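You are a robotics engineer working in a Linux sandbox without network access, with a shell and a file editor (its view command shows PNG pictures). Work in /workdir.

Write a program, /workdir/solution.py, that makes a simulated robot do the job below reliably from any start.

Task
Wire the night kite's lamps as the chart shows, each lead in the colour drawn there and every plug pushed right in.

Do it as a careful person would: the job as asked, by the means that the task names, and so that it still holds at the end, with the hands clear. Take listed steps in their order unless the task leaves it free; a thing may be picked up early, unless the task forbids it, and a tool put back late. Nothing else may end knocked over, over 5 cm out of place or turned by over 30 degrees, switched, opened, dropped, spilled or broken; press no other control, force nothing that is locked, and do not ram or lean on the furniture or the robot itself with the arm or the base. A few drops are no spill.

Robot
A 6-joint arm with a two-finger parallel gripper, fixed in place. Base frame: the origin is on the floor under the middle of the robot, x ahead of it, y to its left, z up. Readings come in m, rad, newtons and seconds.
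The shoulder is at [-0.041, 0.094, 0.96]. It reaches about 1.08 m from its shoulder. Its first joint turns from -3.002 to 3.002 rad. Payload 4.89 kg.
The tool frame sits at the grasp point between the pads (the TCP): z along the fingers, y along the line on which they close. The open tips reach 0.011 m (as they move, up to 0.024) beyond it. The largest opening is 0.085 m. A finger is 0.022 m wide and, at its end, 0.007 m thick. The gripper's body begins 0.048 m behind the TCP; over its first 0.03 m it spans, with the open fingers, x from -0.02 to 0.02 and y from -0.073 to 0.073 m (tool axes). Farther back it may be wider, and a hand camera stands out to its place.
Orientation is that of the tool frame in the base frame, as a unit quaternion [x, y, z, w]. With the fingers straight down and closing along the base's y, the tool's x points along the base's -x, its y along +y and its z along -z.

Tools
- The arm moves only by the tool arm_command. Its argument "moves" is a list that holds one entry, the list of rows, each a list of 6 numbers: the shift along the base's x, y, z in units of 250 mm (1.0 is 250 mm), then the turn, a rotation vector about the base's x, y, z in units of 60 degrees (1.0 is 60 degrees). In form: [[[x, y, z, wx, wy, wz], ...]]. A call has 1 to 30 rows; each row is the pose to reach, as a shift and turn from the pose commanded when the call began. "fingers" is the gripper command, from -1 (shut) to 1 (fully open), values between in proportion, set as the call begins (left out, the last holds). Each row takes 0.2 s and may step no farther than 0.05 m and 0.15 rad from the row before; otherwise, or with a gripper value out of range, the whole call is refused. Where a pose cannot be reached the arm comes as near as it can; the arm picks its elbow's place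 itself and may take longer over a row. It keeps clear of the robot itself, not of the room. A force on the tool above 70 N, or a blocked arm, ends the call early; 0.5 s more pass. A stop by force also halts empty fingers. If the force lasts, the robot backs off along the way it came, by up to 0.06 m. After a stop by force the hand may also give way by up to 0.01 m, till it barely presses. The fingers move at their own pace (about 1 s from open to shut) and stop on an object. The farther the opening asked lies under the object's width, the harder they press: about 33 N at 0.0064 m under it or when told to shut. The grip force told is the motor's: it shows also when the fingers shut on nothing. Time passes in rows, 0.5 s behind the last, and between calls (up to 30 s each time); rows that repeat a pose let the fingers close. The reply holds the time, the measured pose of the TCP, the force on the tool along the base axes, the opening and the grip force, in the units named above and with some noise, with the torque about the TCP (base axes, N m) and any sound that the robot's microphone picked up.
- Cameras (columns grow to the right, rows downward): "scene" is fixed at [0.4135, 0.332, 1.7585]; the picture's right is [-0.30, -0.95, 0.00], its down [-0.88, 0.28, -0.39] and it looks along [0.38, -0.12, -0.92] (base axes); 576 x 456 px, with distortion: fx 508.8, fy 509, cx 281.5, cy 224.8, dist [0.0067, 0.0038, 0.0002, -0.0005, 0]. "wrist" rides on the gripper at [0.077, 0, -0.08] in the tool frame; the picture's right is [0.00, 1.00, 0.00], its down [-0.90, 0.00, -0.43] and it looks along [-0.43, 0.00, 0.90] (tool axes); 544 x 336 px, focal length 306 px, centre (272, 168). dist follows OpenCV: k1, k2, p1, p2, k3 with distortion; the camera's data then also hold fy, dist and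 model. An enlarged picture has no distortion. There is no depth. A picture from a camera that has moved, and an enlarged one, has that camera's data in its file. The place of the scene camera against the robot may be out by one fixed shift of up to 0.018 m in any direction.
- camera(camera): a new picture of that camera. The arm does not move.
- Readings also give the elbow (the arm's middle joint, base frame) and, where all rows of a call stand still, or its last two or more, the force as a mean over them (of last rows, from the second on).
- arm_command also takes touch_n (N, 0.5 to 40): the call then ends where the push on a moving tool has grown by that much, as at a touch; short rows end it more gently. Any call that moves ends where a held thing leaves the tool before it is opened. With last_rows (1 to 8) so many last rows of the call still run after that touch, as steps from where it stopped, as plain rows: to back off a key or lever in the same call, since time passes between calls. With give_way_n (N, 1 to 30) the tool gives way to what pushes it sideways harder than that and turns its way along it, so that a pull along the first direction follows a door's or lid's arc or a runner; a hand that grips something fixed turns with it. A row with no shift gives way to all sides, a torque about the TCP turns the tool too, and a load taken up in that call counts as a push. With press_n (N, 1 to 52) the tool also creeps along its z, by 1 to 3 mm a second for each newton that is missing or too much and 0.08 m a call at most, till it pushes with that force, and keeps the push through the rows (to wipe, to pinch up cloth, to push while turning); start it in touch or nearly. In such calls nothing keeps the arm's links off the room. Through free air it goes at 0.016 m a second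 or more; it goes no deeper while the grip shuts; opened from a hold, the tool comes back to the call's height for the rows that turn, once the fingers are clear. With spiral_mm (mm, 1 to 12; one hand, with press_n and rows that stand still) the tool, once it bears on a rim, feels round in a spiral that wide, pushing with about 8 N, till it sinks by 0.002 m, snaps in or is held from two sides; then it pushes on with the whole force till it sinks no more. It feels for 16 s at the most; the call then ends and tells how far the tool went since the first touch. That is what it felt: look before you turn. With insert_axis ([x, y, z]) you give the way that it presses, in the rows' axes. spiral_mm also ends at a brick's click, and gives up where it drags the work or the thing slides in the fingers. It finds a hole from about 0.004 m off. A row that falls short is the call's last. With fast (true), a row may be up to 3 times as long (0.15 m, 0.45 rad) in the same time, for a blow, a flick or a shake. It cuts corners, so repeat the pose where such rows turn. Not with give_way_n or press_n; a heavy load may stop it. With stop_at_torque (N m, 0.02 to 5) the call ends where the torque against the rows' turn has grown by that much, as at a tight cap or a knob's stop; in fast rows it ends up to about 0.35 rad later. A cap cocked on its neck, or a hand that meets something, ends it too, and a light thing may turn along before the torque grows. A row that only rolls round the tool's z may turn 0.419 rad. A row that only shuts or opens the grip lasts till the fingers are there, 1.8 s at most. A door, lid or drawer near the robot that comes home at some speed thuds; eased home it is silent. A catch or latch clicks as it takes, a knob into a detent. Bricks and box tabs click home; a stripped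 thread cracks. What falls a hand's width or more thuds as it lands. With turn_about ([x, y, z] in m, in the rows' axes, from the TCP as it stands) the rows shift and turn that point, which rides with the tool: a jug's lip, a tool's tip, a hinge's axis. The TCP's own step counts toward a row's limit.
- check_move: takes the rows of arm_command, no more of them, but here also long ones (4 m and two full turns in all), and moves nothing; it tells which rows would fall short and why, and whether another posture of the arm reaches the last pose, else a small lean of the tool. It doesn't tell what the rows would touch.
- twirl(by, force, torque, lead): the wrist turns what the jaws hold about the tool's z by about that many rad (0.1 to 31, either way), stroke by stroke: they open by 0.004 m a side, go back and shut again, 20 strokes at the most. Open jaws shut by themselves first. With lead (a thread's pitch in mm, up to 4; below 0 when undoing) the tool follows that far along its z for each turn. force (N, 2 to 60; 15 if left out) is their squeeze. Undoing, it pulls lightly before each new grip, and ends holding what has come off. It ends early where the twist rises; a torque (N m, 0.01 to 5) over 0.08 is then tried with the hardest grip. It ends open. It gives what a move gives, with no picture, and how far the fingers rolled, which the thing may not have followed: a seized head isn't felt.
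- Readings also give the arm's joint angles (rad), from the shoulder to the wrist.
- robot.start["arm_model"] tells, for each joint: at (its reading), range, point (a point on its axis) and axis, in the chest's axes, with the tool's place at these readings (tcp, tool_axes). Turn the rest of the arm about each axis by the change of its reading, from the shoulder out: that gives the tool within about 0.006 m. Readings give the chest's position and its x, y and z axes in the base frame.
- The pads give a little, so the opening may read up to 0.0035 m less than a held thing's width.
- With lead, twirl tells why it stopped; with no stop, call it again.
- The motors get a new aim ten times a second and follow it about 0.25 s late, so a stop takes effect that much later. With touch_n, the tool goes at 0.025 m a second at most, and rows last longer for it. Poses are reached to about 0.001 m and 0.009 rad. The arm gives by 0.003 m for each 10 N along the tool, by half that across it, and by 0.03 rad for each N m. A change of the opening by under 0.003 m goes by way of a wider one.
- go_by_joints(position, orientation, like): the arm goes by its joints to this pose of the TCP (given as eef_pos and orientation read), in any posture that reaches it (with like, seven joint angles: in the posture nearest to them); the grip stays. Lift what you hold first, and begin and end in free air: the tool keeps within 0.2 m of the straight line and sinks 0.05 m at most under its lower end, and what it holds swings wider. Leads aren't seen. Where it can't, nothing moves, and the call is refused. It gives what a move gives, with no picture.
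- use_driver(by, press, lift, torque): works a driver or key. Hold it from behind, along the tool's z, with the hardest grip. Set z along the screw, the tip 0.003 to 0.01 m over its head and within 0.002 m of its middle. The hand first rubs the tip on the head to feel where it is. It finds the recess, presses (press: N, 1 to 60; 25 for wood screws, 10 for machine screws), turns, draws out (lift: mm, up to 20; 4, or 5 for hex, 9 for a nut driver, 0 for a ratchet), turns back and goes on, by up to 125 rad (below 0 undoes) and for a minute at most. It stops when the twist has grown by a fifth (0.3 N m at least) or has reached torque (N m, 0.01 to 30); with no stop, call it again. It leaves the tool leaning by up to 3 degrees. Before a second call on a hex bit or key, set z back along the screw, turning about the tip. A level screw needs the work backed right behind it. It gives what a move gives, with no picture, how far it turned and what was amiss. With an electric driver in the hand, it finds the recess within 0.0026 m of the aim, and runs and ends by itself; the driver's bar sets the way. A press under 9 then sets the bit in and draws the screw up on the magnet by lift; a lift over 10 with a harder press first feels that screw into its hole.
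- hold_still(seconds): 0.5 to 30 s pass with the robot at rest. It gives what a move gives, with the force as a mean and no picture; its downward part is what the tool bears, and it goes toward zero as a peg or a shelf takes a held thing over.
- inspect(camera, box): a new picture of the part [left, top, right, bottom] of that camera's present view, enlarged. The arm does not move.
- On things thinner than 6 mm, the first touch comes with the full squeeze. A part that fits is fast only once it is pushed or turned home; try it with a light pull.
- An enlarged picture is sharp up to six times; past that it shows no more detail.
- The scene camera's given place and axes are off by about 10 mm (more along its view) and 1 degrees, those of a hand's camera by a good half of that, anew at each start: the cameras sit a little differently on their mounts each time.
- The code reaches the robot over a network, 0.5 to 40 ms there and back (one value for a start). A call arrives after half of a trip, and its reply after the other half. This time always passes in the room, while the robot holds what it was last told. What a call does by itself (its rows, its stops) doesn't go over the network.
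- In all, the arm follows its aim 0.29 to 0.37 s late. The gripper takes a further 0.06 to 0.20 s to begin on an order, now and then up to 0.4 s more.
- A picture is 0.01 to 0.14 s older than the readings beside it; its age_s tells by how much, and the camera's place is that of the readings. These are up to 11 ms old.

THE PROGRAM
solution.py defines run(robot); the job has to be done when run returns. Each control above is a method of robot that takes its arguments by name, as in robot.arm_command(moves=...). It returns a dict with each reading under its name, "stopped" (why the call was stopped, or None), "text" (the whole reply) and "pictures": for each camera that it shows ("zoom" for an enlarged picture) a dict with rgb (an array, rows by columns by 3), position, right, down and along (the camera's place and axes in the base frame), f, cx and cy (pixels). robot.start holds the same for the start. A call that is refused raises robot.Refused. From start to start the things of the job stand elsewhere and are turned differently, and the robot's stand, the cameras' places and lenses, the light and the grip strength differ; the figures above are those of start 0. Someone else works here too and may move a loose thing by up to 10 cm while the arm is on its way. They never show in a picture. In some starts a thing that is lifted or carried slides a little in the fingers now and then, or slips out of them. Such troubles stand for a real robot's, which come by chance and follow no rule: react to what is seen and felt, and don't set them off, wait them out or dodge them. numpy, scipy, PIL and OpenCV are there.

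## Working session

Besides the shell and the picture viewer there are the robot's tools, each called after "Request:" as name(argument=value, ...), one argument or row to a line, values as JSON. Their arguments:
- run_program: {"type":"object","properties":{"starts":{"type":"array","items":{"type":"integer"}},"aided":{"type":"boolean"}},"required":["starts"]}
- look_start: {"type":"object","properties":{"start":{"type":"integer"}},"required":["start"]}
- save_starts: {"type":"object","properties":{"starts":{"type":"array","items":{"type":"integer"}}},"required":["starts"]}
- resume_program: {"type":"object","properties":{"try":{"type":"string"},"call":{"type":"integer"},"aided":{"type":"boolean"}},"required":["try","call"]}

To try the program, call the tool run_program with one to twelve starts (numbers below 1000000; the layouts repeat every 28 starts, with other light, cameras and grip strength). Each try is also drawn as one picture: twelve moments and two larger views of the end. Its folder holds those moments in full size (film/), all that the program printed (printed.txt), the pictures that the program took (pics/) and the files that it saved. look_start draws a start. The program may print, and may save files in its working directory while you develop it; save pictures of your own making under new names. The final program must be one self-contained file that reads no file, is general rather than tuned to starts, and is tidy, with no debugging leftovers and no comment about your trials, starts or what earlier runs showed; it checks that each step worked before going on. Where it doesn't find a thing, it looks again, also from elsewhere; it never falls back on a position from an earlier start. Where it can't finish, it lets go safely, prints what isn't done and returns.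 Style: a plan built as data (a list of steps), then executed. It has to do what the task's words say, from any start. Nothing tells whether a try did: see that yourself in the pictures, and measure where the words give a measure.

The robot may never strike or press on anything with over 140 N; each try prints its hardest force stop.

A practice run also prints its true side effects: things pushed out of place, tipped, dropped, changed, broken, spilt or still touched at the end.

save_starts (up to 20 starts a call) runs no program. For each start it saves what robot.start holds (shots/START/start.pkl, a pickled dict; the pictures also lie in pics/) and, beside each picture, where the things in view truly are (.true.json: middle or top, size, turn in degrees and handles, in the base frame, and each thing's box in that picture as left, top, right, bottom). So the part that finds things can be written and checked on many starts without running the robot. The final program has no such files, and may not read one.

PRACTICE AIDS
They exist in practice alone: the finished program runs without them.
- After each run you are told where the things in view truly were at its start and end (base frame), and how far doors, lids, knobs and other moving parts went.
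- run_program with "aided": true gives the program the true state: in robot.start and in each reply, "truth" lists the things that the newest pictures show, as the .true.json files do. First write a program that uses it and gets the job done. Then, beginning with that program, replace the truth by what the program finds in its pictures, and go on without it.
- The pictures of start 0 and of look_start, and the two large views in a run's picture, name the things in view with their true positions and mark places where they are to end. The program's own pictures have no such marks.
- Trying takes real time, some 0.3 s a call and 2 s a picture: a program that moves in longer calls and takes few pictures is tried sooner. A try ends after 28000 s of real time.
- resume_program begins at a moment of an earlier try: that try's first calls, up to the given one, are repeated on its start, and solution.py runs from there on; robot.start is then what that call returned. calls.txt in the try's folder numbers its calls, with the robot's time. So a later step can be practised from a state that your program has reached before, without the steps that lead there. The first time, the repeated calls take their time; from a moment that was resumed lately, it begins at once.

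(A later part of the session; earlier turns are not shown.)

```bash
cd /workdir && cat parts/10_geometry.py parts/15_hand.py parts/20_kite.py
```

```text
"""Wire the night kite's lamps as its chart shows."""
from dataclasses import dataclass
from functools import lru_cache
from itertools import product

import cv2
import numpy as np
from scipy import ndimage
from scipy.optimize import least_squares
from scipy.spatial.transform import Rotation
from scipy.special import expit

UP = np.array([0.0, 0.0, 1.0])


class Trouble(Exception):
    """A step did not work out."""


def unit(v):
    v = np.asarray(v, float)
    return v / max(np.linalg.norm(v), 1e-12)


def rot_x(a):
    return np.array([[1, 0, 0], [0, np.cos(a), -np.sin(a)], [0, np.sin(a), np.cos(a)]])


def rot_y(a):
    return np.array([[np.cos(a), 0, np.sin(a)], [0, 1, 0], [-np.sin(a), 0, np.cos(a)]])


def rot_z(a):
    return np.array([[np.cos(a), -np.sin(a), 0], [np.sin(a), np.cos(a), 0], [0, 0, 1]])


def rotation(vector):
    return Rotation.from_rotvec(vector).as_matrix()


def turn_between(start, end):
    """Rotation vector, in the base frame, that takes one orientation to another."""
    return Rotation.from_matrix(end @ start.T).as_rotvec()


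def heading(angle):
    return np.array([np.cos(angle), np.sin(angle), 0.0])


def bearing(v):
    return np.arctan2(v[1], v[0])


def wrap(angle):
    return (angle + np.pi) % (2 * np.pi) - np.pi


def ramp(values, zero, one):
    return np.clip((values - zero) / (one - zero), 0, 1)


def disc(radius):
    return cv2.getStructuringElement(cv2.MORPH_ELLIPSE, (2 * radius + 1,) * 2)


def flat_distance(a, b):
    return np.linalg.norm((np.asarray(a) - b)[..., :2], axis=-1)


# ---------------------------------------------------------------- the arm's geometry

SHOULDER = np.array([0.06, 0.0, 0.96])
UPPER_ARM, FOREARM, SIDE_STEP, WRIST_LINK, HAND_LENGTH = 0.425, 0.392, 0.134, 0.1, 0.242
JOINT_LOW = np.array([-2.9, -1.55, 0.22, -1.05, 0.3, -3.0])
JOINT_HIGH = np.array([2.9, 1.85, 2.75, 4.65, 2.84, 3.0])
POINT_DOWN = np.diag([-1.0, 1.0, -1.0])
CAMERA_AT = np.array([0.077, 0.0, -0.08])
CAMERA_AXES = np.array([[0.0, -0.903, -0.43], [1.0, 0.0, 0.0], [0.0, -0.43, 0.903]])


def hand(yaw, pitch):
    """Fingers down and camera towards the robot, then pitched and yawed."""
    return rot_z(yaw) @ rot_y(pitch) @ POINT_DOWN


def arm_points(q):
    """Elbow, end of the forearm, first and second wrist joint, and the tool's axes."""
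    plane = rot_z(q[0])
    wrist_axes = plane @ rot_y(q[1] + q[2] - q[3])
    elbow = SHOULDER + plane @ (UPPER_ARM * rot_y(q[1])[:, 2])
    forearm_end = elbow + plane @ (FOREARM * rot_y(q[1] + q[2])[:, 2])
    first = forearm_end + SIDE_STEP * plane[:, 1]
    second = first + WRIST_LINK * wrist_axes[:, 0]
    return elbow, forearm_end, first, second, wrist_axes @ rot_x(np.pi / 2 - q[4]) @ POINT_DOWN @ rot_z(q[5])


def tool_pose(q):
    *_, wrist, axes = arm_points(q)
    return wrist + HAND_LENGTH * axes[:, 2], axes


def joints_for(position, axes, strict=True):
    """Joint angles of the elbow-up posture, or None if the pose is out of reach."""
    wrist = position - HAND_LENGTH * axes[:, 2] - SHOULDER
    radius = np.hypot(wrist[0], wrist[1])
    if radius < SIDE_STEP + 0.03:
        return None
    swing = bearing(wrist) - np.arcsin(SIDE_STEP / radius)
    plane = rot_z(swing)
    along, wrist = plane.T @ axes[:, 2], plane.T @ wrist
    side, pitch = -np.arcsin(np.clip(along[1], -1, 1)), np.arctan2(-along[0], -along[2])
    spin = (plane @ rot_y(pitch) @ rot_x(-side) @ POINT_DOWN).T @ axes
    out, high = wrist[0] - WRIST_LINK * np.cos(pitch), wrist[2] + WRIST_LINK * np.sin(pitch)
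    cosine = (out ** 2 + high ** 2 - UPPER_ARM ** 2 - FOREARM ** 2) / (2 * UPPER_ARM * FOREARM)
    elbow = np.arccos(np.clip(cosine, -1, 1))
    lift = np.arctan2(out, high) - np.arctan2(FOREARM * np.sin(elbow), UPPER_ARM + FOREARM * np.cos(elbow))
    q = np.array([swing, lift, elbow, lift + elbow - pitch, side + np.pi / 2, np.arctan2(spin[1, 0], spin[0, 0])])
    return None if strict and ((q < JOINT_LOW).any() or (q > JOINT_HIGH).any()) else q


# ---------------------------------------------------------------- pictures

class View:
    """A picture with the place, axes (right, down, along) and lens of its camera."""

    def __init__(self, picture, position, axes):
        self.rgb = np.ascontiguousarray(picture["rgb"])
        self.position, self.axes = position, axes
        self.focal = np.array([picture["f"], picture.get("fy", picture["f"])], float)
        self.centre = np.array([picture["cx"], picture["cy"]], float) - 0.5
        self.size = np.array(self.rgb.shape[1::-1])
        if picture.get("dist") is not None:
            lens = np.array([[self.focal[0], 0, self.centre[0]], [0, self.focal[1], self.centre[1]], [0, 0, 1]])
            self.rgb = cv2.undistort(self.rgb, lens, np.array(picture["dist"], float))
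        self.hidden = np.zeros(self.rgb.shape[:2], np.float32)
        self.gains, self.cache = np.ones(3), {}

    def depth(self, points):
        return (points - self.position) @ self.axes[:, 2]

    def project(self, points):
        local = (points - self.position) @ self.axes
        return local[..., :2] / np.maximum(local[..., 2:], 1e-3) * self.focal + self.centre

    def ray(self, pixels):
        flat = (np.asarray(pixels, float) - self.centre) / self.focal
        return np.concatenate([flat, np.ones_like(flat[..., :1])], -1) @ self.axes.T

    def on_plane(self, pixels, height):
        ray = self.ray(pixels)
        return self.position + ray * (height - self.position[2]) / np.minimum(ray[..., 2:], -1e-6)

    def sample(self, image, points, outside=0.0):
        """The image's values where the points (rows by columns by 3) show."""
        return sample_pixels(image, self.project(points), outside)

    def sees(self, points):
        return self.sample(self.hidden, points, 1.0) < 0.05


def sample_pixels(image, pixels, outside=0.0):
    return cv2.remap(image, np.clip(pixels, -9999, 9999).astype(np.float32), None, cv2.INTER_LINEAR,
                     borderMode=cv2.BORDER_CONSTANT, borderValue=(outside,) * 4)


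def camera_axes(picture):
    return Rotation.from_matrix(np.array([picture["right"], picture["down"], picture["along"]]).T).as_matrix()


def plane_grid(xs, ys, height):
    """Points of a level plane; rows run along x and columns along y."""
    x, y = np.meshgrid(xs, ys, indexing="ij")
    return np.dstack([x, y, np.full(x.shape, height)])


# ---------------------------------------------------------------- the hand's shape (tool frame)

FINGER_TIP, FINGER_HALF_WIDTH, FULL_OPENING = 0.0244, 0.011, 0.085


def finger_tip(opening):
    """How far the fingers reach beyond the TCP; they swing on links."""
    return FINGER_TIP - 0.0571 + np.sqrt(0.0571 ** 2 - (opening / 2 - 0.0053) ** 2)


def block(front, back):
    """Corners of a block between two rectangles, each (x from, x to, y from, y to, z), in mm."""
    return np.array([[[[r[i], r[2 + j], r[4]] for j in (0, 1)] for i in (0, 1)] for r in (front, back)]) / 1000


def finger_blocks(opening):
    y, z = opening * 500, finger_tip(opening) * 1000
    left = [block((-11, 11, y, y + 7.5, z), (-11, 11, y, y + 7.5, z - 38)),
            block((-8, 8, y + 7, y + 12, z - 6), (-8, 8, y + 7, y + 15, z - 34)),
            block((-14, 14, y + 1, y + 16, z - 35), (-14, 14, y + 1, y + 33, z - 47)),
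            block((-14, 14, y + 1, y + 34, z - 47), (-20, 20, 0, 69, -72))]
    return left + [corners * [1, -1, 1] for corners in left]


BODY_BLOCKS = [block((-20, 20, -69, 69, -72), (-20, 20, -62, 62, -95)),
               block((-20, 20, -30, 30, -68), (-39, 39, -25, 25, -106)),
               block((-39, 39, -20, 20, -106), (-40, 40, -20, 20, -200)),
               block((-30, 30, -32, 32, -106), (-30, 30, -32, 32, -200)),
               block((-56, -32, -20, 20, -86), (-56, -32, -20, 20, -129)),
               block((72, 91, -17, 17, -86), (63, 100, -17, 17, -108)),
               block((63, 100, -17, 17, -108), (30, 80, -8, 8, -130))]
WRIST_BLOCK = block((-50, 50, -50, 50, -200), (-50, 50, -50, 50, -300))


def skin(corners, spacing):
    """Points all over the faces of a block."""
    counts = [int(np.linalg.norm(np.diff(corners, axis=k), axis=-1).max() / spacing) + 2 for k in range(3)]
    shares = np.stack(np.meshgrid(*[np.linspace(0, 1, n) for n in counts], indexing="ij"), -1).reshape(-1, 3)
    shares = shares[((shares == 0) | (shares == 1)).any(1)]
    weights = [np.stack([1 - shares[:, k], shares[:, k]], 1) for k in range(3)]
    return np.einsum("ni,nj,nk,ijkd->nd", *weights, corners)


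@lru_cache(maxsize=None)
def hand_points(opening):
    fingers = [skin(corners, spacing) for corners, spacing in zip(finger_blocks(opening), [0.003, 0.004, 0.006, 0.009] * 2)]
    return np.vstack(fingers + [skin(corners, 0.01) for corners in BODY_BLOCKS] + [skin(WRIST_BLOCK, 0.03)])


# ---------------------------------------------------------------- the kite (x to its nose, y to its left)

USUAL_TABLE_HEIGHT = 0.74
BOX_HEIGHT = 0.0225
RING_RADIUS = 0.0035
SAIL = np.array([[0.165, 0.0], [-0.117, 0.245], [-0.117, -0.245]])
SOCKETS = {
    "POWER": (0.0, 0.048), "A": (0.0, 0.016), "B": (0.0, -0.016), "C": (0.0, -0.048),
    "BATTERY": (-0.080, 0.0), "nose IN": (0.088, 0.011),
    "left IN": (-0.057, 0.074), "left OUT": (-0.057, 0.126), "left tip IN": (-0.086, 0.172),
    "right IN": (-0.057, -0.074), "right OUT": (-0.057, -0.126), "right tip IN": (-0.086, -0.172),
}
BOXES = [(-0.024, 0.016, -0.064, 0.064), (-0.102, -0.066, -0.036, 0.036), (0.068, 0.100, -0.024, 0.024),
         (-0.077, -0.045, 0.061, 0.139), (-0.077, -0.045, -0.139, -0.061),
         (-0.106, -0.074, 0.159, 0.207), (-0.106, -0.074, -0.207, -0.159)]
LAMPS = [(-0.061, 0.100), (-0.061, -0.100), (-0.090, 0.194), (-0.090, -0.194), (0.084, -0.011)]
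LAMP_RADIUS = 0.0095
CLAMPS = [((0.022, 0.119 * side), (0.043, 0.142 * side)) for side in (1, -1)]


@dataclass
class Kite:
    origin: np.ndarray
    yaw: float

    @property
    def table(self):
        return self.origin[2]

    def to_base(self, points):
        return np.asarray(points, float) @ rot_z(self.yaw).T + self.origin

    def to_kite(self, points):
        return (np.asarray(points, float) - self.origin) @ rot_z(self.yaw)

    def socket(self, name):
        return self.to_base([*SOCKETS[name], BOX_HEIGHT])


def find_sail(view):
    """The kite's rough pose from the dark blue of its sail, or None."""
    step, half = 0.004, 70
    xs, ys = np.arange(0.0, 1.4, step), np.arange(-0.7, 1.1, step)
    rgb = view.rgb.astype(np.float32) + 4
    blue = (rgb[..., 2] > 1.7 * rgb[..., 0]) & (rgb[..., 2] > 1.45 * rgb[..., 1])
    wood = (rgb[..., 0] > 1.4 * rgb[..., 2]) & (rgb[..., 1] > 1.1 * rgb[..., 2])
    votes = view.sample(blue.astype(np.float32) - wood, plane_grid(xs, ys, USUAL_TABLE_HEIGHT))
    best, found = 0.3, None
    for yaw in np.radians(np.arange(-180, 180, 3)):
        corners = SAIL @ rot_z(yaw)[:2, :2].T / step + half
        inside = cv2.fillPoly(np.zeros((2 * half + 1,) * 2, np.float32), [np.int32(corners[:, ::-1] * 16)], 1, shift=4)
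        rim = cv2.dilate(inside, np.ones((7, 7))) - inside
        match = cv2.filter2D(votes, -1, (inside - rim) / (inside + rim).sum(), borderType=cv2.BORDER_CONSTANT)
        row, column = np.unravel_index(match.argmax(), match.shape)
        if match[row, column] > best:
            best, found = match[row, column], Kite(np.array([xs[row], ys[column], USUAL_TABLE_HEIGHT]), yaw)
    return found


def ring_match(view, points, step):
    """How well a socket's bright ring fits at each point of a level grid."""
    offsets = np.arange(-round(0.006 / step), round(0.006 / step) + 1) * step
    ring = np.exp(-((np.hypot(*np.meshgrid(offsets, offsets)) - RING_RADIUS) / 0.0008) ** 2).astype(np.float32)
    grey = view.sample(view.rgb.astype(np.float32).mean(2), points)
    grey += np.random.default_rng(0).normal(0, 1, grey.shape).astype(np.float32)
    match = np.pad(cv2.matchTemplate(grey, ring, cv2.TM_CCOEFF_NORMED), len(offsets) // 2)
    return match * view.sees(points)


def find_sockets(view, rough):
    """The kite's pose at which the pattern of its sockets fits the rings in the view, or None."""
    step, slack = 0.0005, 80
    xs, ys = np.arange(-0.17, 0.17, step), np.arange(-0.25, 0.25, step)
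    match = ring_match(view, rough.to_base(plane_grid(xs, ys, BOX_HEIGHT)), step)
    match = cv2.GaussianBlur(cv2.dilate(np.clip(match - 0.4, 0, 0.4), np.ones((11, 11))), (0, 0), 2)
    best, found = 6 * 0.3, None
    for yaw in np.radians(np.arange(-7, 7, 0.5)):
        cells = np.int32((np.array(list(SOCKETS.values())) @ rot_z(yaw)[:2, :2].T - [xs[0], ys[0]]) / step)
        total = sum(match[r - slack:r + slack, c - slack:c + slack] for r, c in cells)
        row, column = np.unravel_index(total.argmax(), total.shape)
        if total[row, column] > best:
            best = total[row, column]
            found = Kite(rough.to_base([(row - slack) * step, (column - slack) * step, 0]), rough.yaw + yaw)
    return found


def find_ring(view, near, slack):
    """The pixel of the socket's ring that lies within slack of a point, or None."""
    step = 0.00025
    offsets = np.arange(-slack - 0.006, slack + 0.006, step)
    grid = near + plane_grid(offsets, offsets, 0)
    match = ring_match(view, grid, step)
    row, column = np.unravel_index(match.argmax(), match.shape)
    if match[row, column] < 0.65:
        return None
    weight = np.clip(match[row - 3:row + 4, column - 3:column + 4] - 0.8 * match[row, column], 0, None)
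    return view.project(np.tensordot(weight, grid[row - 3:row + 4, column - 3:column + 4], 2) / weight.sum())
```

```bash
cd /workdir && cat parts/30_plugs.py parts/35_chart.py
```

```text
# ---------------------------------------------------------------- leads and their plugs

PLUG_RADIUS, BODY_HALF, PLUG_HALF, CABLE_RADIUS = 0.0065, 0.013, 0.023, 0.0018
COLOURS = ("red", "yellow", "white", "green")
LEAD_SPAN = {"red": 0.237, "yellow": 0.25, "white": 0.265, "green": 0.217}
FREE, SURE = 20.0, 50000.0
WOOD = np.array([160.0, 121.0, 74.0])


@dataclass
class Plug:
    """The middle of a plug's body and the direction in which its pin points."""
    colour: str
    centre: np.ndarray
    axis: np.ndarray
    match: float = 1.0

    def at(self, distance):
        return self.centre + distance * self.axis

    def normal(self, above=UP):
        """The direction square to the plug that is nearest to above."""
        above = above if abs(above @ self.axis) < 0.95 else np.roll(above, 1)
        return unit(above - (above @ self.axis) * self.axis)

    def in_frame(self, pose):
        return Plug(self.colour, (self.centre - pose[0]) @ pose[1], self.axis @ pose[1], self.match)

    def placed(self, pose):
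        return Plug(self.colour, pose[0] + pose[1] @ self.centre, pose[1] @ self.axis, self.match)


def white_balance(view):
    """Gains that give the table's wood its usual colour."""
    rgb = view.rgb.reshape(-1, 3).astype(float)
    wood = rgb[(rgb[:, 0] > 1.15 * rgb[:, 1]) & (rgb[:, 1] > 1.3 * rgb[:, 2]) & (rgb[:, 2] > 30)]
    return WOOD / np.median(wood, 0) if len(wood) > 2000 else np.ones(3)


def colour_map(view, colour):
    """For each pixel, from 0 to 1, how much it looks like a lead of that colour, or like wood."""
    if not view.cache:
        r, g, b = np.moveaxis(cv2.GaussianBlur(view.rgb.astype(np.float32), (0, 0), 0.6) * view.gains, 2, 0)
        total, least, most = r + g + b + 12, np.minimum(np.minimum(r, g), b), np.maximum(np.maximum(r, g), b)
        maps = {"red": ramp((r - g) / total, 0.19, 0.34),
                "yellow": ramp((np.minimum(r, g) - b) / total, 0.175, 0.26),
                "white": ramp((most - least) / total, 0.17, 0.08) * ramp(least, 65, 115),
                "green": ramp((g - np.maximum(r, b)) / total, 0.01, 0.15),
                "wood": ramp((r - b) / total, 0.1, 0.16) * ramp((g - b) / total, 0.04, 0.08)}
        view.cache = {name: (values * (1 - view.hidden)).astype(np.float32) for name, values in maps.items()}
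    return view.cache[colour]


def probes():
    """Places along and across a plug (mm) where its colour should and should not show, with weights."""
    groups = [(0.7, [(s, r) for s in (-11, -6, 0, 6, 11) for r in (-4.5, 0, 4.5)]),
              (0.3, [(s, 0) for s in (-16, -19, -22, -25, -28, -31)]),
              (-0.55, [(s, r) for s in (-11, -6, 0, 6, 11) for r in (-9, 9)]),
              (-0.2, [(s, r) for s in (-19, -23, -28) for r in (-6.5, 6.5)]),
              (-0.25, [(16, -5), (16, 5), (20, -5), (20, 5), (26, 0), (29, 0), (32, 0)])]
    return np.array([(s / 1000, r / 1000, weight / len(places)) for weight, places in groups for s, r in places]).T


PROBE_ALONG, PROBE_ACROSS, PROBE_WEIGHT = probes()


def plug_match(view, colour, centres, axes):
    """How well each of many plug poses agrees with the view: about 1 at best."""
    across = np.cross(axes, centres - view.position)
    across /= np.linalg.norm(across, axis=1, keepdims=True) + 1e-9
    points = centres[:, None] + PROBE_ALONG[:, None] * axes[:, None] + PROBE_ACROSS[:, None] * across[:, None]
    return view.sample(colour_map(view, colour), points) @ PROBE_WEIGHT


def coverage(view, rays, plug, swell):
    """How much of each ray's pixel the plug's coloured parts cover."""
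    to_plug = plug.centre - view.position
    cosine = rays @ plug.axis
    sine = np.sqrt(np.maximum(1 - cosine ** 2, 1e-4))
    aside = np.abs(rays @ np.cross(plug.axis, to_plug)) / sine
    along = (cosine * (rays @ to_plug) - plug.axis @ to_plug) / sine ** 2
    soft = max(0.00025, 0.8 * np.linalg.norm(to_plug) / view.focal[0])
    parts = [(0.0, BODY_HALF, PLUG_RADIUS, 1.0), (-0.0155, 0.0025, 0.0039, 1.0), (-0.0205, 0.0025, 0.0031, 1.0),
             (-0.026, 0.004, CABLE_RADIUS, 1.0), (0.0175, 0.005, 0.0026, 0.6 * (plug.colour == "white"))]
    free = 1.0
    for middle, half, radius, strength in parts:
        end = (half - np.abs(along - middle)) * sine + np.abs(cosine) * np.sqrt(np.maximum(radius ** 2 - aside ** 2, 0))
        free = np.minimum(free, 1 - strength * expit((radius + swell - aside) / soft) * expit((end + swell) / soft))
    return 1 - free


def fit_plug(views, guess, sureness, above=UP):
    """Fits the plug's outline to the views.

    Sureness weighs the guess: its shift along, sideways and upwards, then its swing sideways and upwards.
    """
    along, across = np.meshgrid(np.linspace(-0.029, 0.024, 54), np.linspace(-0.012, 0.012, 33))
    normal = guess.normal(above)
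    frame = np.array([guess.axis, np.cross(normal, guess.axis), normal])
    plug, values = guess, np.zeros(6)

    def trial(v):
        return Plug(guess.colour, guess.centre + v[:3] @ frame, unit(guess.axis + v[3:5] @ frame[1:] / PLUG_HALF))

    def misfit(v):
        return np.concatenate([coverage(view, rays, trial(v), v[5]) - seen for view, rays, seen in patches] + [v * [*sureness, 2000]])

    for _ in range(2):
        patches = []
        for view in views:
            side = unit(np.cross(plug.axis, plug.centre - view.position))
            points = plug.centre + along[..., None] * plug.axis + across[..., None] * side
            covered = sum(view.sample(colour_map(view, other), points) for other in COLOURS if other not in (plug.colour, "white"))
            keep = view.sees(points) & (covered < 0.3)
            rays = points[keep] - view.position
            patches.append((view, rays / np.linalg.norm(rays, axis=1, keepdims=True), view.sample(colour_map(view, plug.colour), points)[keep]))
        values = least_squares(misfit, values, x_scale=0.001, max_nfev=15, xtol=1e-3).x
        plug = trial(values)
    model = np.concatenate([coverage(view, rays, plug, values[5]) for view, rays, _ in patches])
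    seen = np.concatenate([patch[2] for patch in patches])
    plug.match = np.minimum(model, seen).sum() / max(np.maximum(model, seen).sum(), 400)
    return plug


def blobs(view, colour, grid):
    """The points of a level millimetre grid at which something as thick as a plug shows."""
    smooth = cv2.GaussianBlur(view.sample(colour_map(view, colour), grid), (0, 0), 4.5)
    return list(grid[(smooth > 0.45) & (smooth == cv2.dilate(smooth, np.ones((15, 15))))])


def search_plug(views, colour, blob, rises=(0.0,), tilts=(0.0,)):
    """The best of many plug poses on the first view's line of sight to the blob."""
    sight = blob - views[0].position
    spots = [blob + sight * rise / sight[2] for rise in rises]
    axes = [heading(yaw) * np.cos(tilt) + UP * np.sin(tilt) for yaw in np.radians(np.arange(0, 360, 10)) for tilt in tilts]
    centres = np.array([spot + shift * axis for spot in spots for axis in axes for shift in (-0.003, 0.0015, 0.006)])
    axes = np.tile(np.repeat(axes, 3, 0), (len(spots), 1))
    match = np.mean([plug_match(view, colour, centres, axes) for view in views], 0)
    best = match.argmax()
    return Plug(colour, centres[best], axes[best], match[best])


def distinct(plugs):
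    """The plugs that fit well, each only once."""
    kept = []
    for plug in sorted(plugs, key=lambda plug: -plug.match):
        if plug.match > 0.6 and all(np.linalg.norm(plug.centre - other.centre) > 0.011 for other in kept):
            kept.append(plug)
    return kept


# ---------------------------------------------------------------- the chart

CARD_WIDTH, CARD_HEIGHT, CARD_LEAN = 0.426, 0.304, np.radians(30)
DRAWING_SCALE, DRAWING_ORIGIN = 0.805, 0.124


@dataclass
class Chart:
    """A folded card, placed by the middle of its front foot."""
    foot: np.ndarray
    yaw: float

    def drawn(self, plan):
        """Where points of the kite's plan are drawn on the card."""
        plan = np.asarray(plan, float) * DRAWING_SCALE
        up, left = plan[..., 0] + DRAWING_ORIGIN, plan[..., 1]
        return np.stack([up * np.sin(CARD_LEAN), left, up * np.cos(CARD_LEAN)], -1) @ rot_z(self.yaw).T + self.foot

    def height_at(self, points):
        local = (points - self.foot) @ rot_z(self.yaw)
        half = CARD_HEIGHT * np.sin(CARD_LEAN)
        slope = np.clip(half - np.abs(local[..., 0] - half), 0, None) / np.tan(CARD_LEAN)
        return slope * (np.abs(local[..., 1]) < CARD_WIDTH / 2)


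def find_chart(view, kite):
    """The chart's pose from the pale blue sail that is drawn on it, or None."""
    r, _, b = np.moveaxis(cv2.GaussianBlur(view.rgb.astype(np.float32), (0, 0), 0.7) * view.gains, 2, 0)
    pale = cv2.morphologyEx(np.uint8((b > 1.11 * r) & (b < 1.9 * r) & (r > 70)), cv2.MORPH_CLOSE, np.ones((9, 9)))
    outlines = cv2.findContours(pale, cv2.RETR_EXTERNAL, cv2.CHAIN_APPROX_NONE)[0]
    for outline in sorted(outlines, key=cv2.contourArea, reverse=True)[:3]:
        if cv2.contourArea(outline) < 2000:
            break
        corners = cv2.minEnclosingTriangle(outline.astype(np.float32))[1].reshape(3, 2)

        def misfit(values):
            drawn = view.project(Chart(np.r_[values[:2], kite.table], values[2]).drawn(SAIL))
            return (drawn - corners[np.linalg.norm(drawn[:, None] - corners, axis=2).argmin(1)]).ravel()

        guess = view.on_plane(corners.mean(0), kite.table + 0.09) - 0.05 * heading(kite.yaw)
        fit = least_squares(misfit, [*guess[:2], kite.yaw], x_scale=0.01)
        if np.abs(fit.fun).max() < 0.015 * view.focal[0]:
            return Chart(np.r_[fit.x[:2], kite.table], fit.x[2])
    return None


def read_chart(view, chart):
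    """The drawn leads as (colour, socket, socket), or None if the drawing can't be made out."""
    step = 0.001
    xs, ys = np.arange(-0.13, 0.17, step), np.arange(-0.25, 0.25, step)
    card = chart.drawn(plane_grid(xs, ys, 0)[..., :2])
    inside = cv2.fillPoly(np.zeros(card.shape[:2], np.uint8), [np.int32((SAIL - [xs[0], ys[0]])[:, ::-1] / step)], 1)
    inks = {colour: view.sample(colour_map(view, colour), card) for colour in COLOURS}
    light = (view.sample(view.rgb.astype(np.float32), card) * view.gains).min(2)
    inks["white"] = ramp(light / np.median(light[inside == 0]), 0.7, 0.9) * cv2.erode(inside, np.ones((7, 7)))
    dots = {name: tuple(np.int32(np.round((np.array(place) - [xs[0], ys[0]]) / step))) for name, place in SOCKETS.items()}
    spots = {colour: cv2.dilate(cv2.GaussianBlur(ink, (0, 0), 2), np.ones((3, 3))) for colour, ink in inks.items()}
    leads = []
    for colour in COLOURS:
        names = [name for name, dot in dots.items() if spots[colour][dot] >= max(0.4, *(spot[dot] for spot in spots.values()))]
        for gap in range(1, 10):
            labels = ndimage.label(cv2.dilate(np.uint8(inks[colour] > 0.4), disc(gap)))[0]
            groups = [[name for name in names if labels[dots[name]] == label] for label in {labels[dots[name]] for name in names}]
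            if all(len(group) == 2 for group in groups):
                leads += [(colour, *group) for group in groups]
                break
    return leads if 2 * len(leads) == len(SOCKETS) else None
```

```bash
cd /workdir && cat parts/40_world.py parts/45_planning.py
```

```text
# ---------------------------------------------------------------- what stands on the table, as maps of heights

CELL = 0.002
MAP_X, MAP_Y = np.arange(-0.26, 0.56, CELL), np.arange(-0.68, 0.68, CELL)
PLAN = plane_grid(MAP_X, MAP_Y, 0)[..., :2]
SEATED_HEIGHT = BOX_HEIGHT + BODY_HALF
ARCH_HEIGHT = 0.11


def distance_to_segment(points, start, end):
    start, way = np.asarray(start)[:2], (np.asarray(end) - start)[:2]
    share = np.clip((points[..., :2] - start) @ way / max(way @ way, 1e-12), 0, 1)
    return np.linalg.norm(points[..., :2] - start - share[..., None] * way, axis=-1)


def kite_heights():
    x, y = PLAN[..., 0], PLAN[..., 1]
    parts = [0.0012 * cv2.fillPoly(np.zeros(x.shape, np.uint8), [np.int32((SAIL - PLAN[0, 0])[:, ::-1] / CELL)], 1)]
    parts += [0.006 * (distance_to_segment(PLAN, SAIL[0], tip) < 0.004) for tip in SAIL[1:]]
    parts += [0.014 * (distance_to_segment(PLAN, *clamp) < 0.0095) for clamp in CLAMPS]
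    parts += [BOX_HEIGHT * ((x > x0) & (x < x1) & (y > y0) & (y < y1)) for x0, x1, y0, y1 in BOXES]
    for lamp in LAMPS:
        dome = LAMP_RADIUS ** 2 - flat_distance(PLAN, lamp) ** 2
        parts.append((BOX_HEIGHT + np.sqrt(np.abs(dome))) * (dome > 0))
    return np.max(parts, 0).astype(np.float32)


def grown(heights, cells):
    """The map with all that stands up made wider and higher."""
    return cv2.dilate(heights + cells * CELL * np.float32(heights > 0.002), disc(cells))


class Obstacles:
    """Tells what it costs to put the hand somewhere: nothing in free air, endless in something solid."""

    def __init__(self, kite, solid, cables, arches):
        self.kite, self.solid = kite, solid
        self.layers = np.stack([np.maximum(solid, 0.0005), grown(solid, 1), grown(solid, 2), grown(solid, 5),
                                cables, cv2.dilate(cables, disc(2)), arches], -1)
        self.prices = np.array([1e6, 4, 2, 0.7, 5, 1.5, 1])

    def depths(self, points):
        """How deep the points reach into each layer."""
        local = self.kite.to_kite(points)
        rows = np.clip(np.int32((local[:, 0] - MAP_X[0]) / CELL + 0.5), 0, len(MAP_X) - 1)
        columns = np.clip(np.int32((local[:, 1] - MAP_Y[0]) / CELL + 0.5), 0, len(MAP_Y) - 1)
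        return (self.layers[rows, columns] - local[:, 2:]).max(0)

    def cost(self, pose, opening, load=np.zeros((0, 3))):
        """The load is given as offsets from the TCP, along the base's axes."""
        joints = joints_for(*pose)
        if joints is None:
            return np.inf
        wrist = np.array(arm_points(joints)[1:4])[:, None] + 0.065 * np.vstack([np.eye(3), -np.eye(3)])
        points = np.vstack([pose[0] + hand_points(round(opening, 3)) @ pose[1].T, pose[0] + load, *wrist])
        depths = self.depths(points)
        strain = 2 * ramp(joints[2], 0.6, JOINT_LOW[2]) + 2 * ramp(abs(joints[5]), 2.7, JOINT_HIGH[5])
        return np.inf if depths[0] > 0 else self.prices @ (depths > 0) + strain


class World:
    """The kite, the chart, the loose leads as last seen, and the plugs that have been put in."""

    def __init__(self, kite):
        self.kite, self.grid = kite, kite.to_base(plane_grid(MAP_X, MAP_Y, 0))
        self.fittings = kite_heights()
        self.chart = np.zeros_like(self.fittings)
        self.table = np.zeros(self.fittings.shape, bool)
        self.loose = {colour: np.zeros(self.fittings.shape, bool) for colour in COLOURS}
        self.plugged, self.arches = {}, set()

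    def cell(self, points):
        index = np.int32((self.kite.to_kite(points)[..., :2] - PLAN[0, 0]) / CELL + 0.5)
        return tuple(np.moveaxis(np.clip(index, 0, [len(MAP_X) - 1, len(MAP_Y) - 1]), -1, 0))

    def seated(self, socket, colour):
        return Plug(colour, self.kite.socket(socket) + BODY_HALF * UP, -UP)

    def may_lie(self, plug):
        """Whether a loose plug could be there: not within the kite's fittings, the chart or a plug that is in."""
        cell = self.cell(plug.centre)
        return (plug.centre[2] - self.kite.table > max(self.fittings[cell], self.chart[cell]) + 0.003
                and all(flat_distance(plug.centre, self.kite.socket(socket)) > 0.009 for socket in self.plugged))

    def note_table(self, view):
        """Marks the table's bare top; holes in the wood's colour are things that lie on it."""
        wood = view.sample(colour_map(view, "wood"), self.grid) > 0.5
        self.table = cv2.morphologyEx(np.uint8(wood), cv2.MORPH_CLOSE, disc(10)).astype(bool) & (self.chart == 0)

    def note_leads(self, views):
        """Marks what all the views show lying on the table or the sail."""
        points = self.grid + 0.004 * UP
        seen = np.all([view.sees(points) for view in views], 0)
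        ground = (self.table | (self.fittings > 0)) & (cv2.dilate(self.fittings, disc(2)) < 0.01)
        for colour in COLOURS:
            shows = np.uint8([view.sample(colour_map(view, colour), points) > 0.3 for view in views])
            found = shows[0].astype(bool) & np.all([cv2.dilate(other, disc(2)) for other in shows], 0)
            self.loose[colour] = np.where(seen, found & ground, self.loose[colour])

    def lead_of(self, plug):
        """The cells of the plug's lead, also beyond other leads that cross it."""
        everything = cv2.dilate(np.uint8(sum(self.loose.values()) > 0), disc(2))
        labels = ndimage.label(everything)[0]
        return (labels == labels[self.cell(plug.centre)]) & self.loose[plug.colour]

    def lies_free(self, plug, others):
        """Whether the lead shows unbroken from this plug to another."""
        labels = ndimage.label(self.loose[plug.colour], np.ones((3, 3)))[0]
        return any(labels[self.cell(other.centre)] == labels[self.cell(plug.centre)] for other in others if other is not plug)

    def forget(self, colour, cells):
        self.loose[colour] &= ~cells

    def obstacles(self, target=None, also_plugged=()):
        """The target plug is no obstacle to the hand that goes for it."""
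        loose = np.uint8(sum(self.loose.values()) > 0)
        if target is not None:
            loose[distance_to_segment(self.grid, target.at(-0.022), target.at(0.018)) < 0.0105] = 0
        solid = np.max([self.fittings, self.chart, 0.0135 * cv2.morphologyEx(loose, cv2.MORPH_OPEN, disc(2))], 0)
        for socket in [*self.plugged, *also_plugged]:
            apart = flat_distance(PLAN, SOCKETS[socket])
            solid = np.maximum(solid, (SEATED_HEIGHT + BODY_HALF) * (apart < 0.007) + 0.015 * (apart < 0.004))
        arches = np.zeros_like(self.fittings)
        for ends in self.arches:
            arches[distance_to_segment(PLAN, *(SOCKETS[end] for end in ends)) < 0.025] = ARCH_HEIGHT
        return Obstacles(self.kite, np.float32(solid), np.float32(0.0045 * loose), arches)


# ---------------------------------------------------------------- choosing grasps and ways

GRIP_AT, HELD_OPENING, RELEASE_OPENING = -0.0055, 0.013, 0.021
STAND_OFF, HOVER, DRAG, HOOK = 0.05, 0.017, 0.03, 0.027
ROW_SHIFT, ROW_TURN, ROWS_PER_CALL = 0.045, 0.135, 30


def straight(start, end):
    """A leg, that is the pose as a function of progress, along a straight line."""
    turn = turn_between(start[1], end[1])
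    return lambda s: (start[0] + s * (end[0] - start[0]), rotation(s * turn) @ start[1])


def swept(start, end):
    """A leg on which all joints turn evenly."""
    first, last = joints_for(*start, strict=False), joints_for(*end, strict=False)
    slip = start[0] - tool_pose(first)[0]

    def pose(s):
        position, axes = tool_pose(first + s * (last - first))
        return position + (1 - s) * slip, axes
    return pose


def rows_along(leg, pace=1.0, smooth=False):
    """Poses along a leg, each within one row's step of the one before."""
    marks = np.linspace(0, 1, 31)
    poses = [leg(s) for s in marks]
    steps = [max(np.linalg.norm(b[0] - a[0]) / ROW_SHIFT, np.linalg.norm(turn_between(a[1], b[1])) / ROW_TURN, 1e-6)
             for a, b in zip(poses, poses[1:])]
    travelled = np.r_[0, np.cumsum(steps)]
    count = int(np.ceil(travelled[-1] / pace * (1.6 if smooth else 1) + (2 if smooth else 0)))
    shares = np.arange(1, count + 1) / count
    if smooth:
        shares = (1 - np.cos(np.pi * shares)) / 2
    return [leg(s) for s in np.interp(shares * travelled[-1], travelled, marks)]


def backed_off(pose, distance=STAND_OFF):
    return pose[0] - distance * pose[1][:, 2], pose[1]


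def shifted(pose, shift):
    return pose[0] + shift, pose[1]


def raised(pose, level):
    """The pose lifted to a level at least, and drawn in as far as the arm needs it."""
    position, inward = np.r_[pose[0][:2], max(pose[0][2], level)], -heading(bearing(pose[0] - SHOULDER))
    for pull in np.arange(0, 0.4, 0.01):
        if joints_for(position + pull * inward, pose[1], strict=False)[2] > 0.45:
            break
    return position + pull * inward, pose[1]


def route(obstacles, start, goal, opening, load=np.zeros((0, 3)), **style):
    """The cheapest of a few ways between two poses, as rows."""
    table = obstacles.kite.table
    middle = (obstacles.kite.to_base([-0.15, 0, 0.36]), swept(start, goal)(0.5)[1])
    ways = [[]] + [vias for level in (table + 0.16, table + 0.3) for vias in (
        [raised(goal, level)], [raised(start, level)], [raised(start, level), raised(goal, level)])]
    best, found = np.inf, None
    for vias in ways + [[raised(start, table + 0.3), raised(middle, 0), raised(goal, table + 0.3)]]:
        stops = [start, *vias, goal]
        rows = [row for a, b in zip(stops, stops[1:]) for row in rows_along(swept(a, b), **style)]
        cost = 0.3 * len(rows) + sum(obstacles.cost(row, opening, load) for row in rows[1:-1])
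        if cost < best:
            best, found = cost, rows
        if best < 0.3 * len(rows) + 1:
            break
    if found is None:
        raise Trouble("there is no free way for the hand")
    return found


@dataclass
class Grasp:
    pose: tuple
    opening: float
    held: Plug
    cost: float


def grasp_of(plug, slant, skew, roll, depth, flip):
    """The tool's pose, and the plug as it will then be held; the fingers slant towards the pin."""
    normal = rotation(roll * plug.axis) @ plug.normal()
    along = rotation(skew * normal) @ plug.axis
    z, x = np.cos(slant) * along - np.sin(slant) * normal, np.sin(slant) * along + np.cos(slant) * normal
    side, upright = np.copysign(1, np.cos(slant)), ramp(np.sin(slant), 0.77, 0.99)
    grip_at = side * GRIP_AT * (1 - upright)
    corner = plug.at(grip_at) - depth * normal - side * FINGER_HALF_WIDTH * upright * along
    pose = corner - FINGER_TIP * z + side * FINGER_HALF_WIDTH * x, np.array([flip * x, flip * np.cross(z, x), z]).T
    return pose, Plug(plug.colour, plug.at(grip_at) - grip_at * along, along).in_frame(pose)


def grasp_choices(plug, to_insert):
    """Ways to grasp a plug, with what speaks against each, the best first."""
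    upright = abs(plug.axis[2]) > 0.75
    slants = [(40, 0), (45, 0.3), (35, 1), (49, 1.5)] if to_insert else [(a, abs(a - 90) / 30) for a in range(50, 140, 10)]
    skews = [(0, 0)] if upright else [(a, abs(a) / 10) for a in range(-30, 31, 10)]
    rolls = [(a, 0) for a in range(0, 360, 15)] if upright else [(0, 0)]
    depths, gaps, flips = [(0.0053, 0), (0.004, 1.5), (0.0028, 4)], [(0.025, 0), (0.02, 1.2)], [1] if to_insert else [1, -1]
    return sorted((sum(choice[1] for choice in choices), [choice[0] for choice in choices], flip)
                  for *choices, flip in product(slants, skews, rolls, depths, gaps, flips))


def choose_grasp(obstacles, plug, to_insert=True, then=lambda pose, held: 0, limit=np.inf):
    """The cheapest grasp under the limit, or None; then tells the cost of going on from a grasp."""
    best = None
    for price, (slant, skew, roll, depth, gap), flip in grasp_choices(plug, to_insert):
        if price >= limit:
            break
        pose, held = grasp_of(plug, *np.radians([slant, skew, roll]), depth, flip)
        opening = gap + abs(skew) * 0.0004
        for part in (lambda: obstacles.cost(pose, opening), lambda: obstacles.cost(backed_off(pose, 0.015), opening) / 3,
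                     lambda: obstacles.cost(backed_off(pose), opening) / 3, lambda: then(pose, held)):
            price += part() if price < limit else 0
        if price < limit:
            best, limit = Grasp(pose, opening, held, price), price
    return best


def seat_pose(held, seated, yaw):
    """The tool's pose that puts the held plug home, the fingers pointing along yaw."""
    axes = hand(0, -np.radians(40))
    axis = axes @ held.axis
    axes = rot_z(yaw) @ rotation(unit(np.cross(axis, -UP)) * np.arccos(np.clip(-axis[2], -1, 1))) @ axes
    return seated.centre - axes @ held.centre, axes


def seat_costs(obstacles, held, seated):
    """What each yaw of the hand costs at a socket."""
    costs = {}
    for yaw in np.radians(np.arange(-130, 131, 10)):
        pose = seat_pose(held, seated, yaw)
        costs[yaw] = obstacles.cost(pose, RELEASE_OPENING) + obstacles.cost(backed_off(pose), RELEASE_OPENING) / 2 + abs(yaw) / 2
    return costs


def choose_yaw(costs, cable_way):
    """Cost and yaw: the fingers should point the way the cable goes, or it may loop round them."""
    return min((cost + 6 * ramp(abs(wrap(yaw - cable_way)), 0.4, 2.0) ** 2 * 3, yaw) for yaw, cost in costs.items())


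def landing_distance(colour):
    """How far from the socket the other plug comes to lie when a lead is drawn over the table."""
    return LEAD_SPAN[colour] - 0.09


def hanging_tip(held, axes):
    """From the held plug's middle to the pin of the other one, when the lead hangs free."""
    axis = axes @ held.axis
    lean = heading(bearing(-axis - 0.3 * axes[:, 0]))
    return HOOK * lean - PLUG_HALF * axis * [1, 1, 0] - (LEAD_SPAN[held.colour] - 0.007 - 0.052 * max(-axis[2], 0)) * UP


def hanging_points(held, axes):
    tip = axes @ held.centre + hanging_tip(held, axes)
    return np.array([tip + rise * UP + 0.015 * heading(a) for rise in (0, 0.05, 0.1) for a in (0, 2.1, 4.2)])


def strip_costs(world):
    """A function that tells what speaks against drawing a plug along a strip of the table."""
    rooms = [cv2.distanceTransform(np.uint8(cells), cv2.DIST_L2, 3) * CELL
             for cells in (world.table & (world.fittings == 0), sum(world.loose.values()) == 0)]

    def cost(start, end):
        room, free = (apart[world.cell(np.linspace(start, end, 24))] for apart in rooms)
        return (30 * ramp(room, 0.012, 0).mean() + 3 * ramp(room.min(), 0.03, 0.005)
                + 14 * ramp(free, 0.03, 0.005).mean() + 4 * ramp(free.min(), 0.02, 0.005))
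    return cost


def drape(obstacles, held, goal, way, distance):
    """Rows that set a hanging lead down and draw it to the goal, so that it trails the given way; None if blocked."""
    offset = goal[1] @ held.centre
    touch = goal[0] + offset + (distance + PLUG_HALF + DRAG) * heading(way)
    top = np.r_[touch[:2], obstacles.kite.table] - hanging_tip(held, goal[1]) - offset
    points = np.vstack([hand_points(HELD_OPENING), [held.at(s) for s in (0.013, 0.023)]]) @ goal[1].T
    line = np.linspace(top, goal[0], 17)
    lifts = np.array([max(obstacles.depths(position + points)[2], 0) for position in line])
    line[:, 2] = np.maximum.accumulate((line[:, 2] + np.maximum(lifts, np.r_[0, lifts[:-1]]))[::-1])[::-1]
    rows = [(position, goal[1]) for position in [line[0] + rise * UP for rise in (0.03, 0.022, 0.011)] + list(line)]
    rows += rows_along(straight(rows[-1], goal), 0.3)
    return rows if lifts.max() < 0.07 and all(joints_for(*row) is not None for row in rows) else None


def orbit(held, start, goal, anchor):
    """Legs that take a tethered plug round its lead's other end, which stays in front of the fingers."""
    first, last = held.placed(start).centre - anchor, held.placed(goal).centre - anchor
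    radius = max(0.065, min(np.hypot(*first[:2]), np.hypot(*last[:2])))
    slack = LEAD_SPAN[held.colour] - 0.105
    level = anchor[2] + min(np.sqrt(max(slack ** 2 - radius ** 2, 0.05 ** 2)), 0.105)
    turning = swept(start, goal)
    yaws = np.unwrap([bearing(turning(s)[1][:, 1]) for s in np.linspace(0, 1, 21)])
    turn = yaws[-1] - yaws[0] + wrap(bearing(last) - bearing(first) - yaws[-1] + yaws[0])

    def pose(s):
        rise, going, sink = ramp(s, 0, 0.25), ramp(s, 0.12, 0.88), ramp(s, 0.85, 1)
        out = np.interp(s, [0.04, 0.25, 0.6, 0.85], [np.hypot(*first[:2]), radius, radius, np.hypot(*last[:2])])
        centre = anchor + out * heading(bearing(first) + turn * ramp(s, 0.12, 0.85))
        centre[2] = level + (1 - rise) * (first[2] + anchor[2] - level) + sink * (last[2] + anchor[2] - level)
        axes = turning(going)[1]
        return centre - axes @ held.centre, axes
    return pose, abs(turn)


def finish(obstacles, world, anchor, socket, pose, held, costs):
    """Cost, yaw and rows for taking a tethered plug from its grasp to just over its socket."""
    seated, anchor = world.seated(socket, held.colour), world.seated(anchor, held.colour).centre
    cost, yaw = choose_yaw(costs, bearing(anchor - seated.centre))
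    leg, turn = orbit(held, pose, shifted(seat_pose(held, seated, yaw), HOVER * UP), anchor)
    rows = rows_along(leg, 0.7, smooth=True)
    rows_cost = max(obstacles.cost(row, HELD_OPENING) for row in rows[3:-3]) if all(joints_for(*row) is not None for row in rows) else np.inf
    return cost + turn + min(rows_cost, 4) / 2 if np.isfinite(rows_cost) else np.inf, yaw, rows


@dataclass
class Layout:
    """Which socket gets the first plug, at which yaw of the hand, and which way the lead is to trail."""
    first: str
    second: str
    yaw: float
    way: float
    cost: float


def choose_layout(world, held, ends):
    colour, strip_cost, before, options = held.colour, strip_costs(world), world.obstacles(), []
    for first, second in (ends, ends[::-1]):
        after, seated = world.obstacles(also_plugged=[first]), world.seated(first, colour)
        first_costs = seat_costs(before, held, seated)
        second_costs = seat_costs(after, held, world.seated(second, colour))
        least = choose_yaw(second_costs, bearing(seated.centre - world.kite.socket(second)))[0]
        for way in np.radians(np.arange(-180, 180, 7.5)):
            spot = np.r_[seated.centre[:2], world.kite.table + PLUG_RADIUS] + landing_distance(colour) * heading(way)
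            lying = Plug(colour, spot, heading(way))
            cost, yaw = choose_yaw(first_costs, way)
            cost += strip_cost(lying.at(-0.03), lying.at(PLUG_HALF + DRAG))
            options.append((cost + least, Layout(first, second, yaw, way, cost), lying, after, second_costs))
    best, limit = None, 80
    for bound, layout, lying, after, second_costs in sorted(options, key=lambda option: option[0]):
        if bound >= limit - 1:
            break
        goal = shifted(seat_pose(held, world.seated(layout.first, colour), layout.yaw), HOVER * UP)
        rows = drape(before, held, goal, layout.way, landing_distance(colour))
        if rows is None or not np.isfinite(before.cost(rows[0], HELD_OPENING, hanging_points(held, goal[1]))):
            continue
        layout.cost += 60 * (rows[16][0][2] - goal[0][2] - 0.03)
        grasp = choose_grasp(after, lying, limit=min(limit - bound, 14))
        if grasp:
            layout.cost += grasp.cost + finish(after, world, layout.first, layout.second, grasp.pose, grasp.held, second_costs)[0]
            if layout.cost < limit:
                best, limit = layout, layout.cost
    return best


def choose_strip(world, grasp):
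    """Rows that lay a lead out on a free strip of the table, where its trailing plug is easy to take; or None."""
    held, strip_cost, obstacles, options = grasp.held, strip_costs(world), world.obstacles(), []
    lying = held.placed(grasp.pose)
    for x, y, off in product(np.arange(-0.13, 0.12, 0.03), np.arange(-0.54, 0.55, 0.03), np.radians(np.arange(-45, 46, 15))):
        end = world.kite.to_base([x, y, PLUG_RADIUS + 0.003])
        way = bearing(end - SHOULDER) + off
        cost = strip_cost(end - 0.03 * heading(way), end + (LEAD_SPAN[held.colour] + 0.02) * heading(way))
        options.append((cost + abs(abs(off) - 0.4) + 2 * flat_distance(end, lying.centre), tuple(end), way))
    for _, end, way in sorted(options)[:120]:
        trailing = Plug(held.colour, end + (LEAD_SPAN[held.colour] - 0.02) * heading(way) - 0.003 * UP, heading(way))
        for turn in np.radians([0, 30, -30, 60, -60]):
            axes = rot_z(way + np.pi + turn - bearing(lying.axis)) @ grasp.pose[1]
            goal = np.array(end) - axes @ held.centre, axes
            rows = drape(obstacles, held, goal, way, LEAD_SPAN[held.colour] - 0.03) if obstacles.cost(goal, 0.03) < 3 else None
            if rows and np.isfinite(obstacles.cost(rows[0], HELD_OPENING, hanging_points(held, axes))):
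                if choose_grasp(obstacles, trailing, limit=3):
                    return rows
                break
    return None
```

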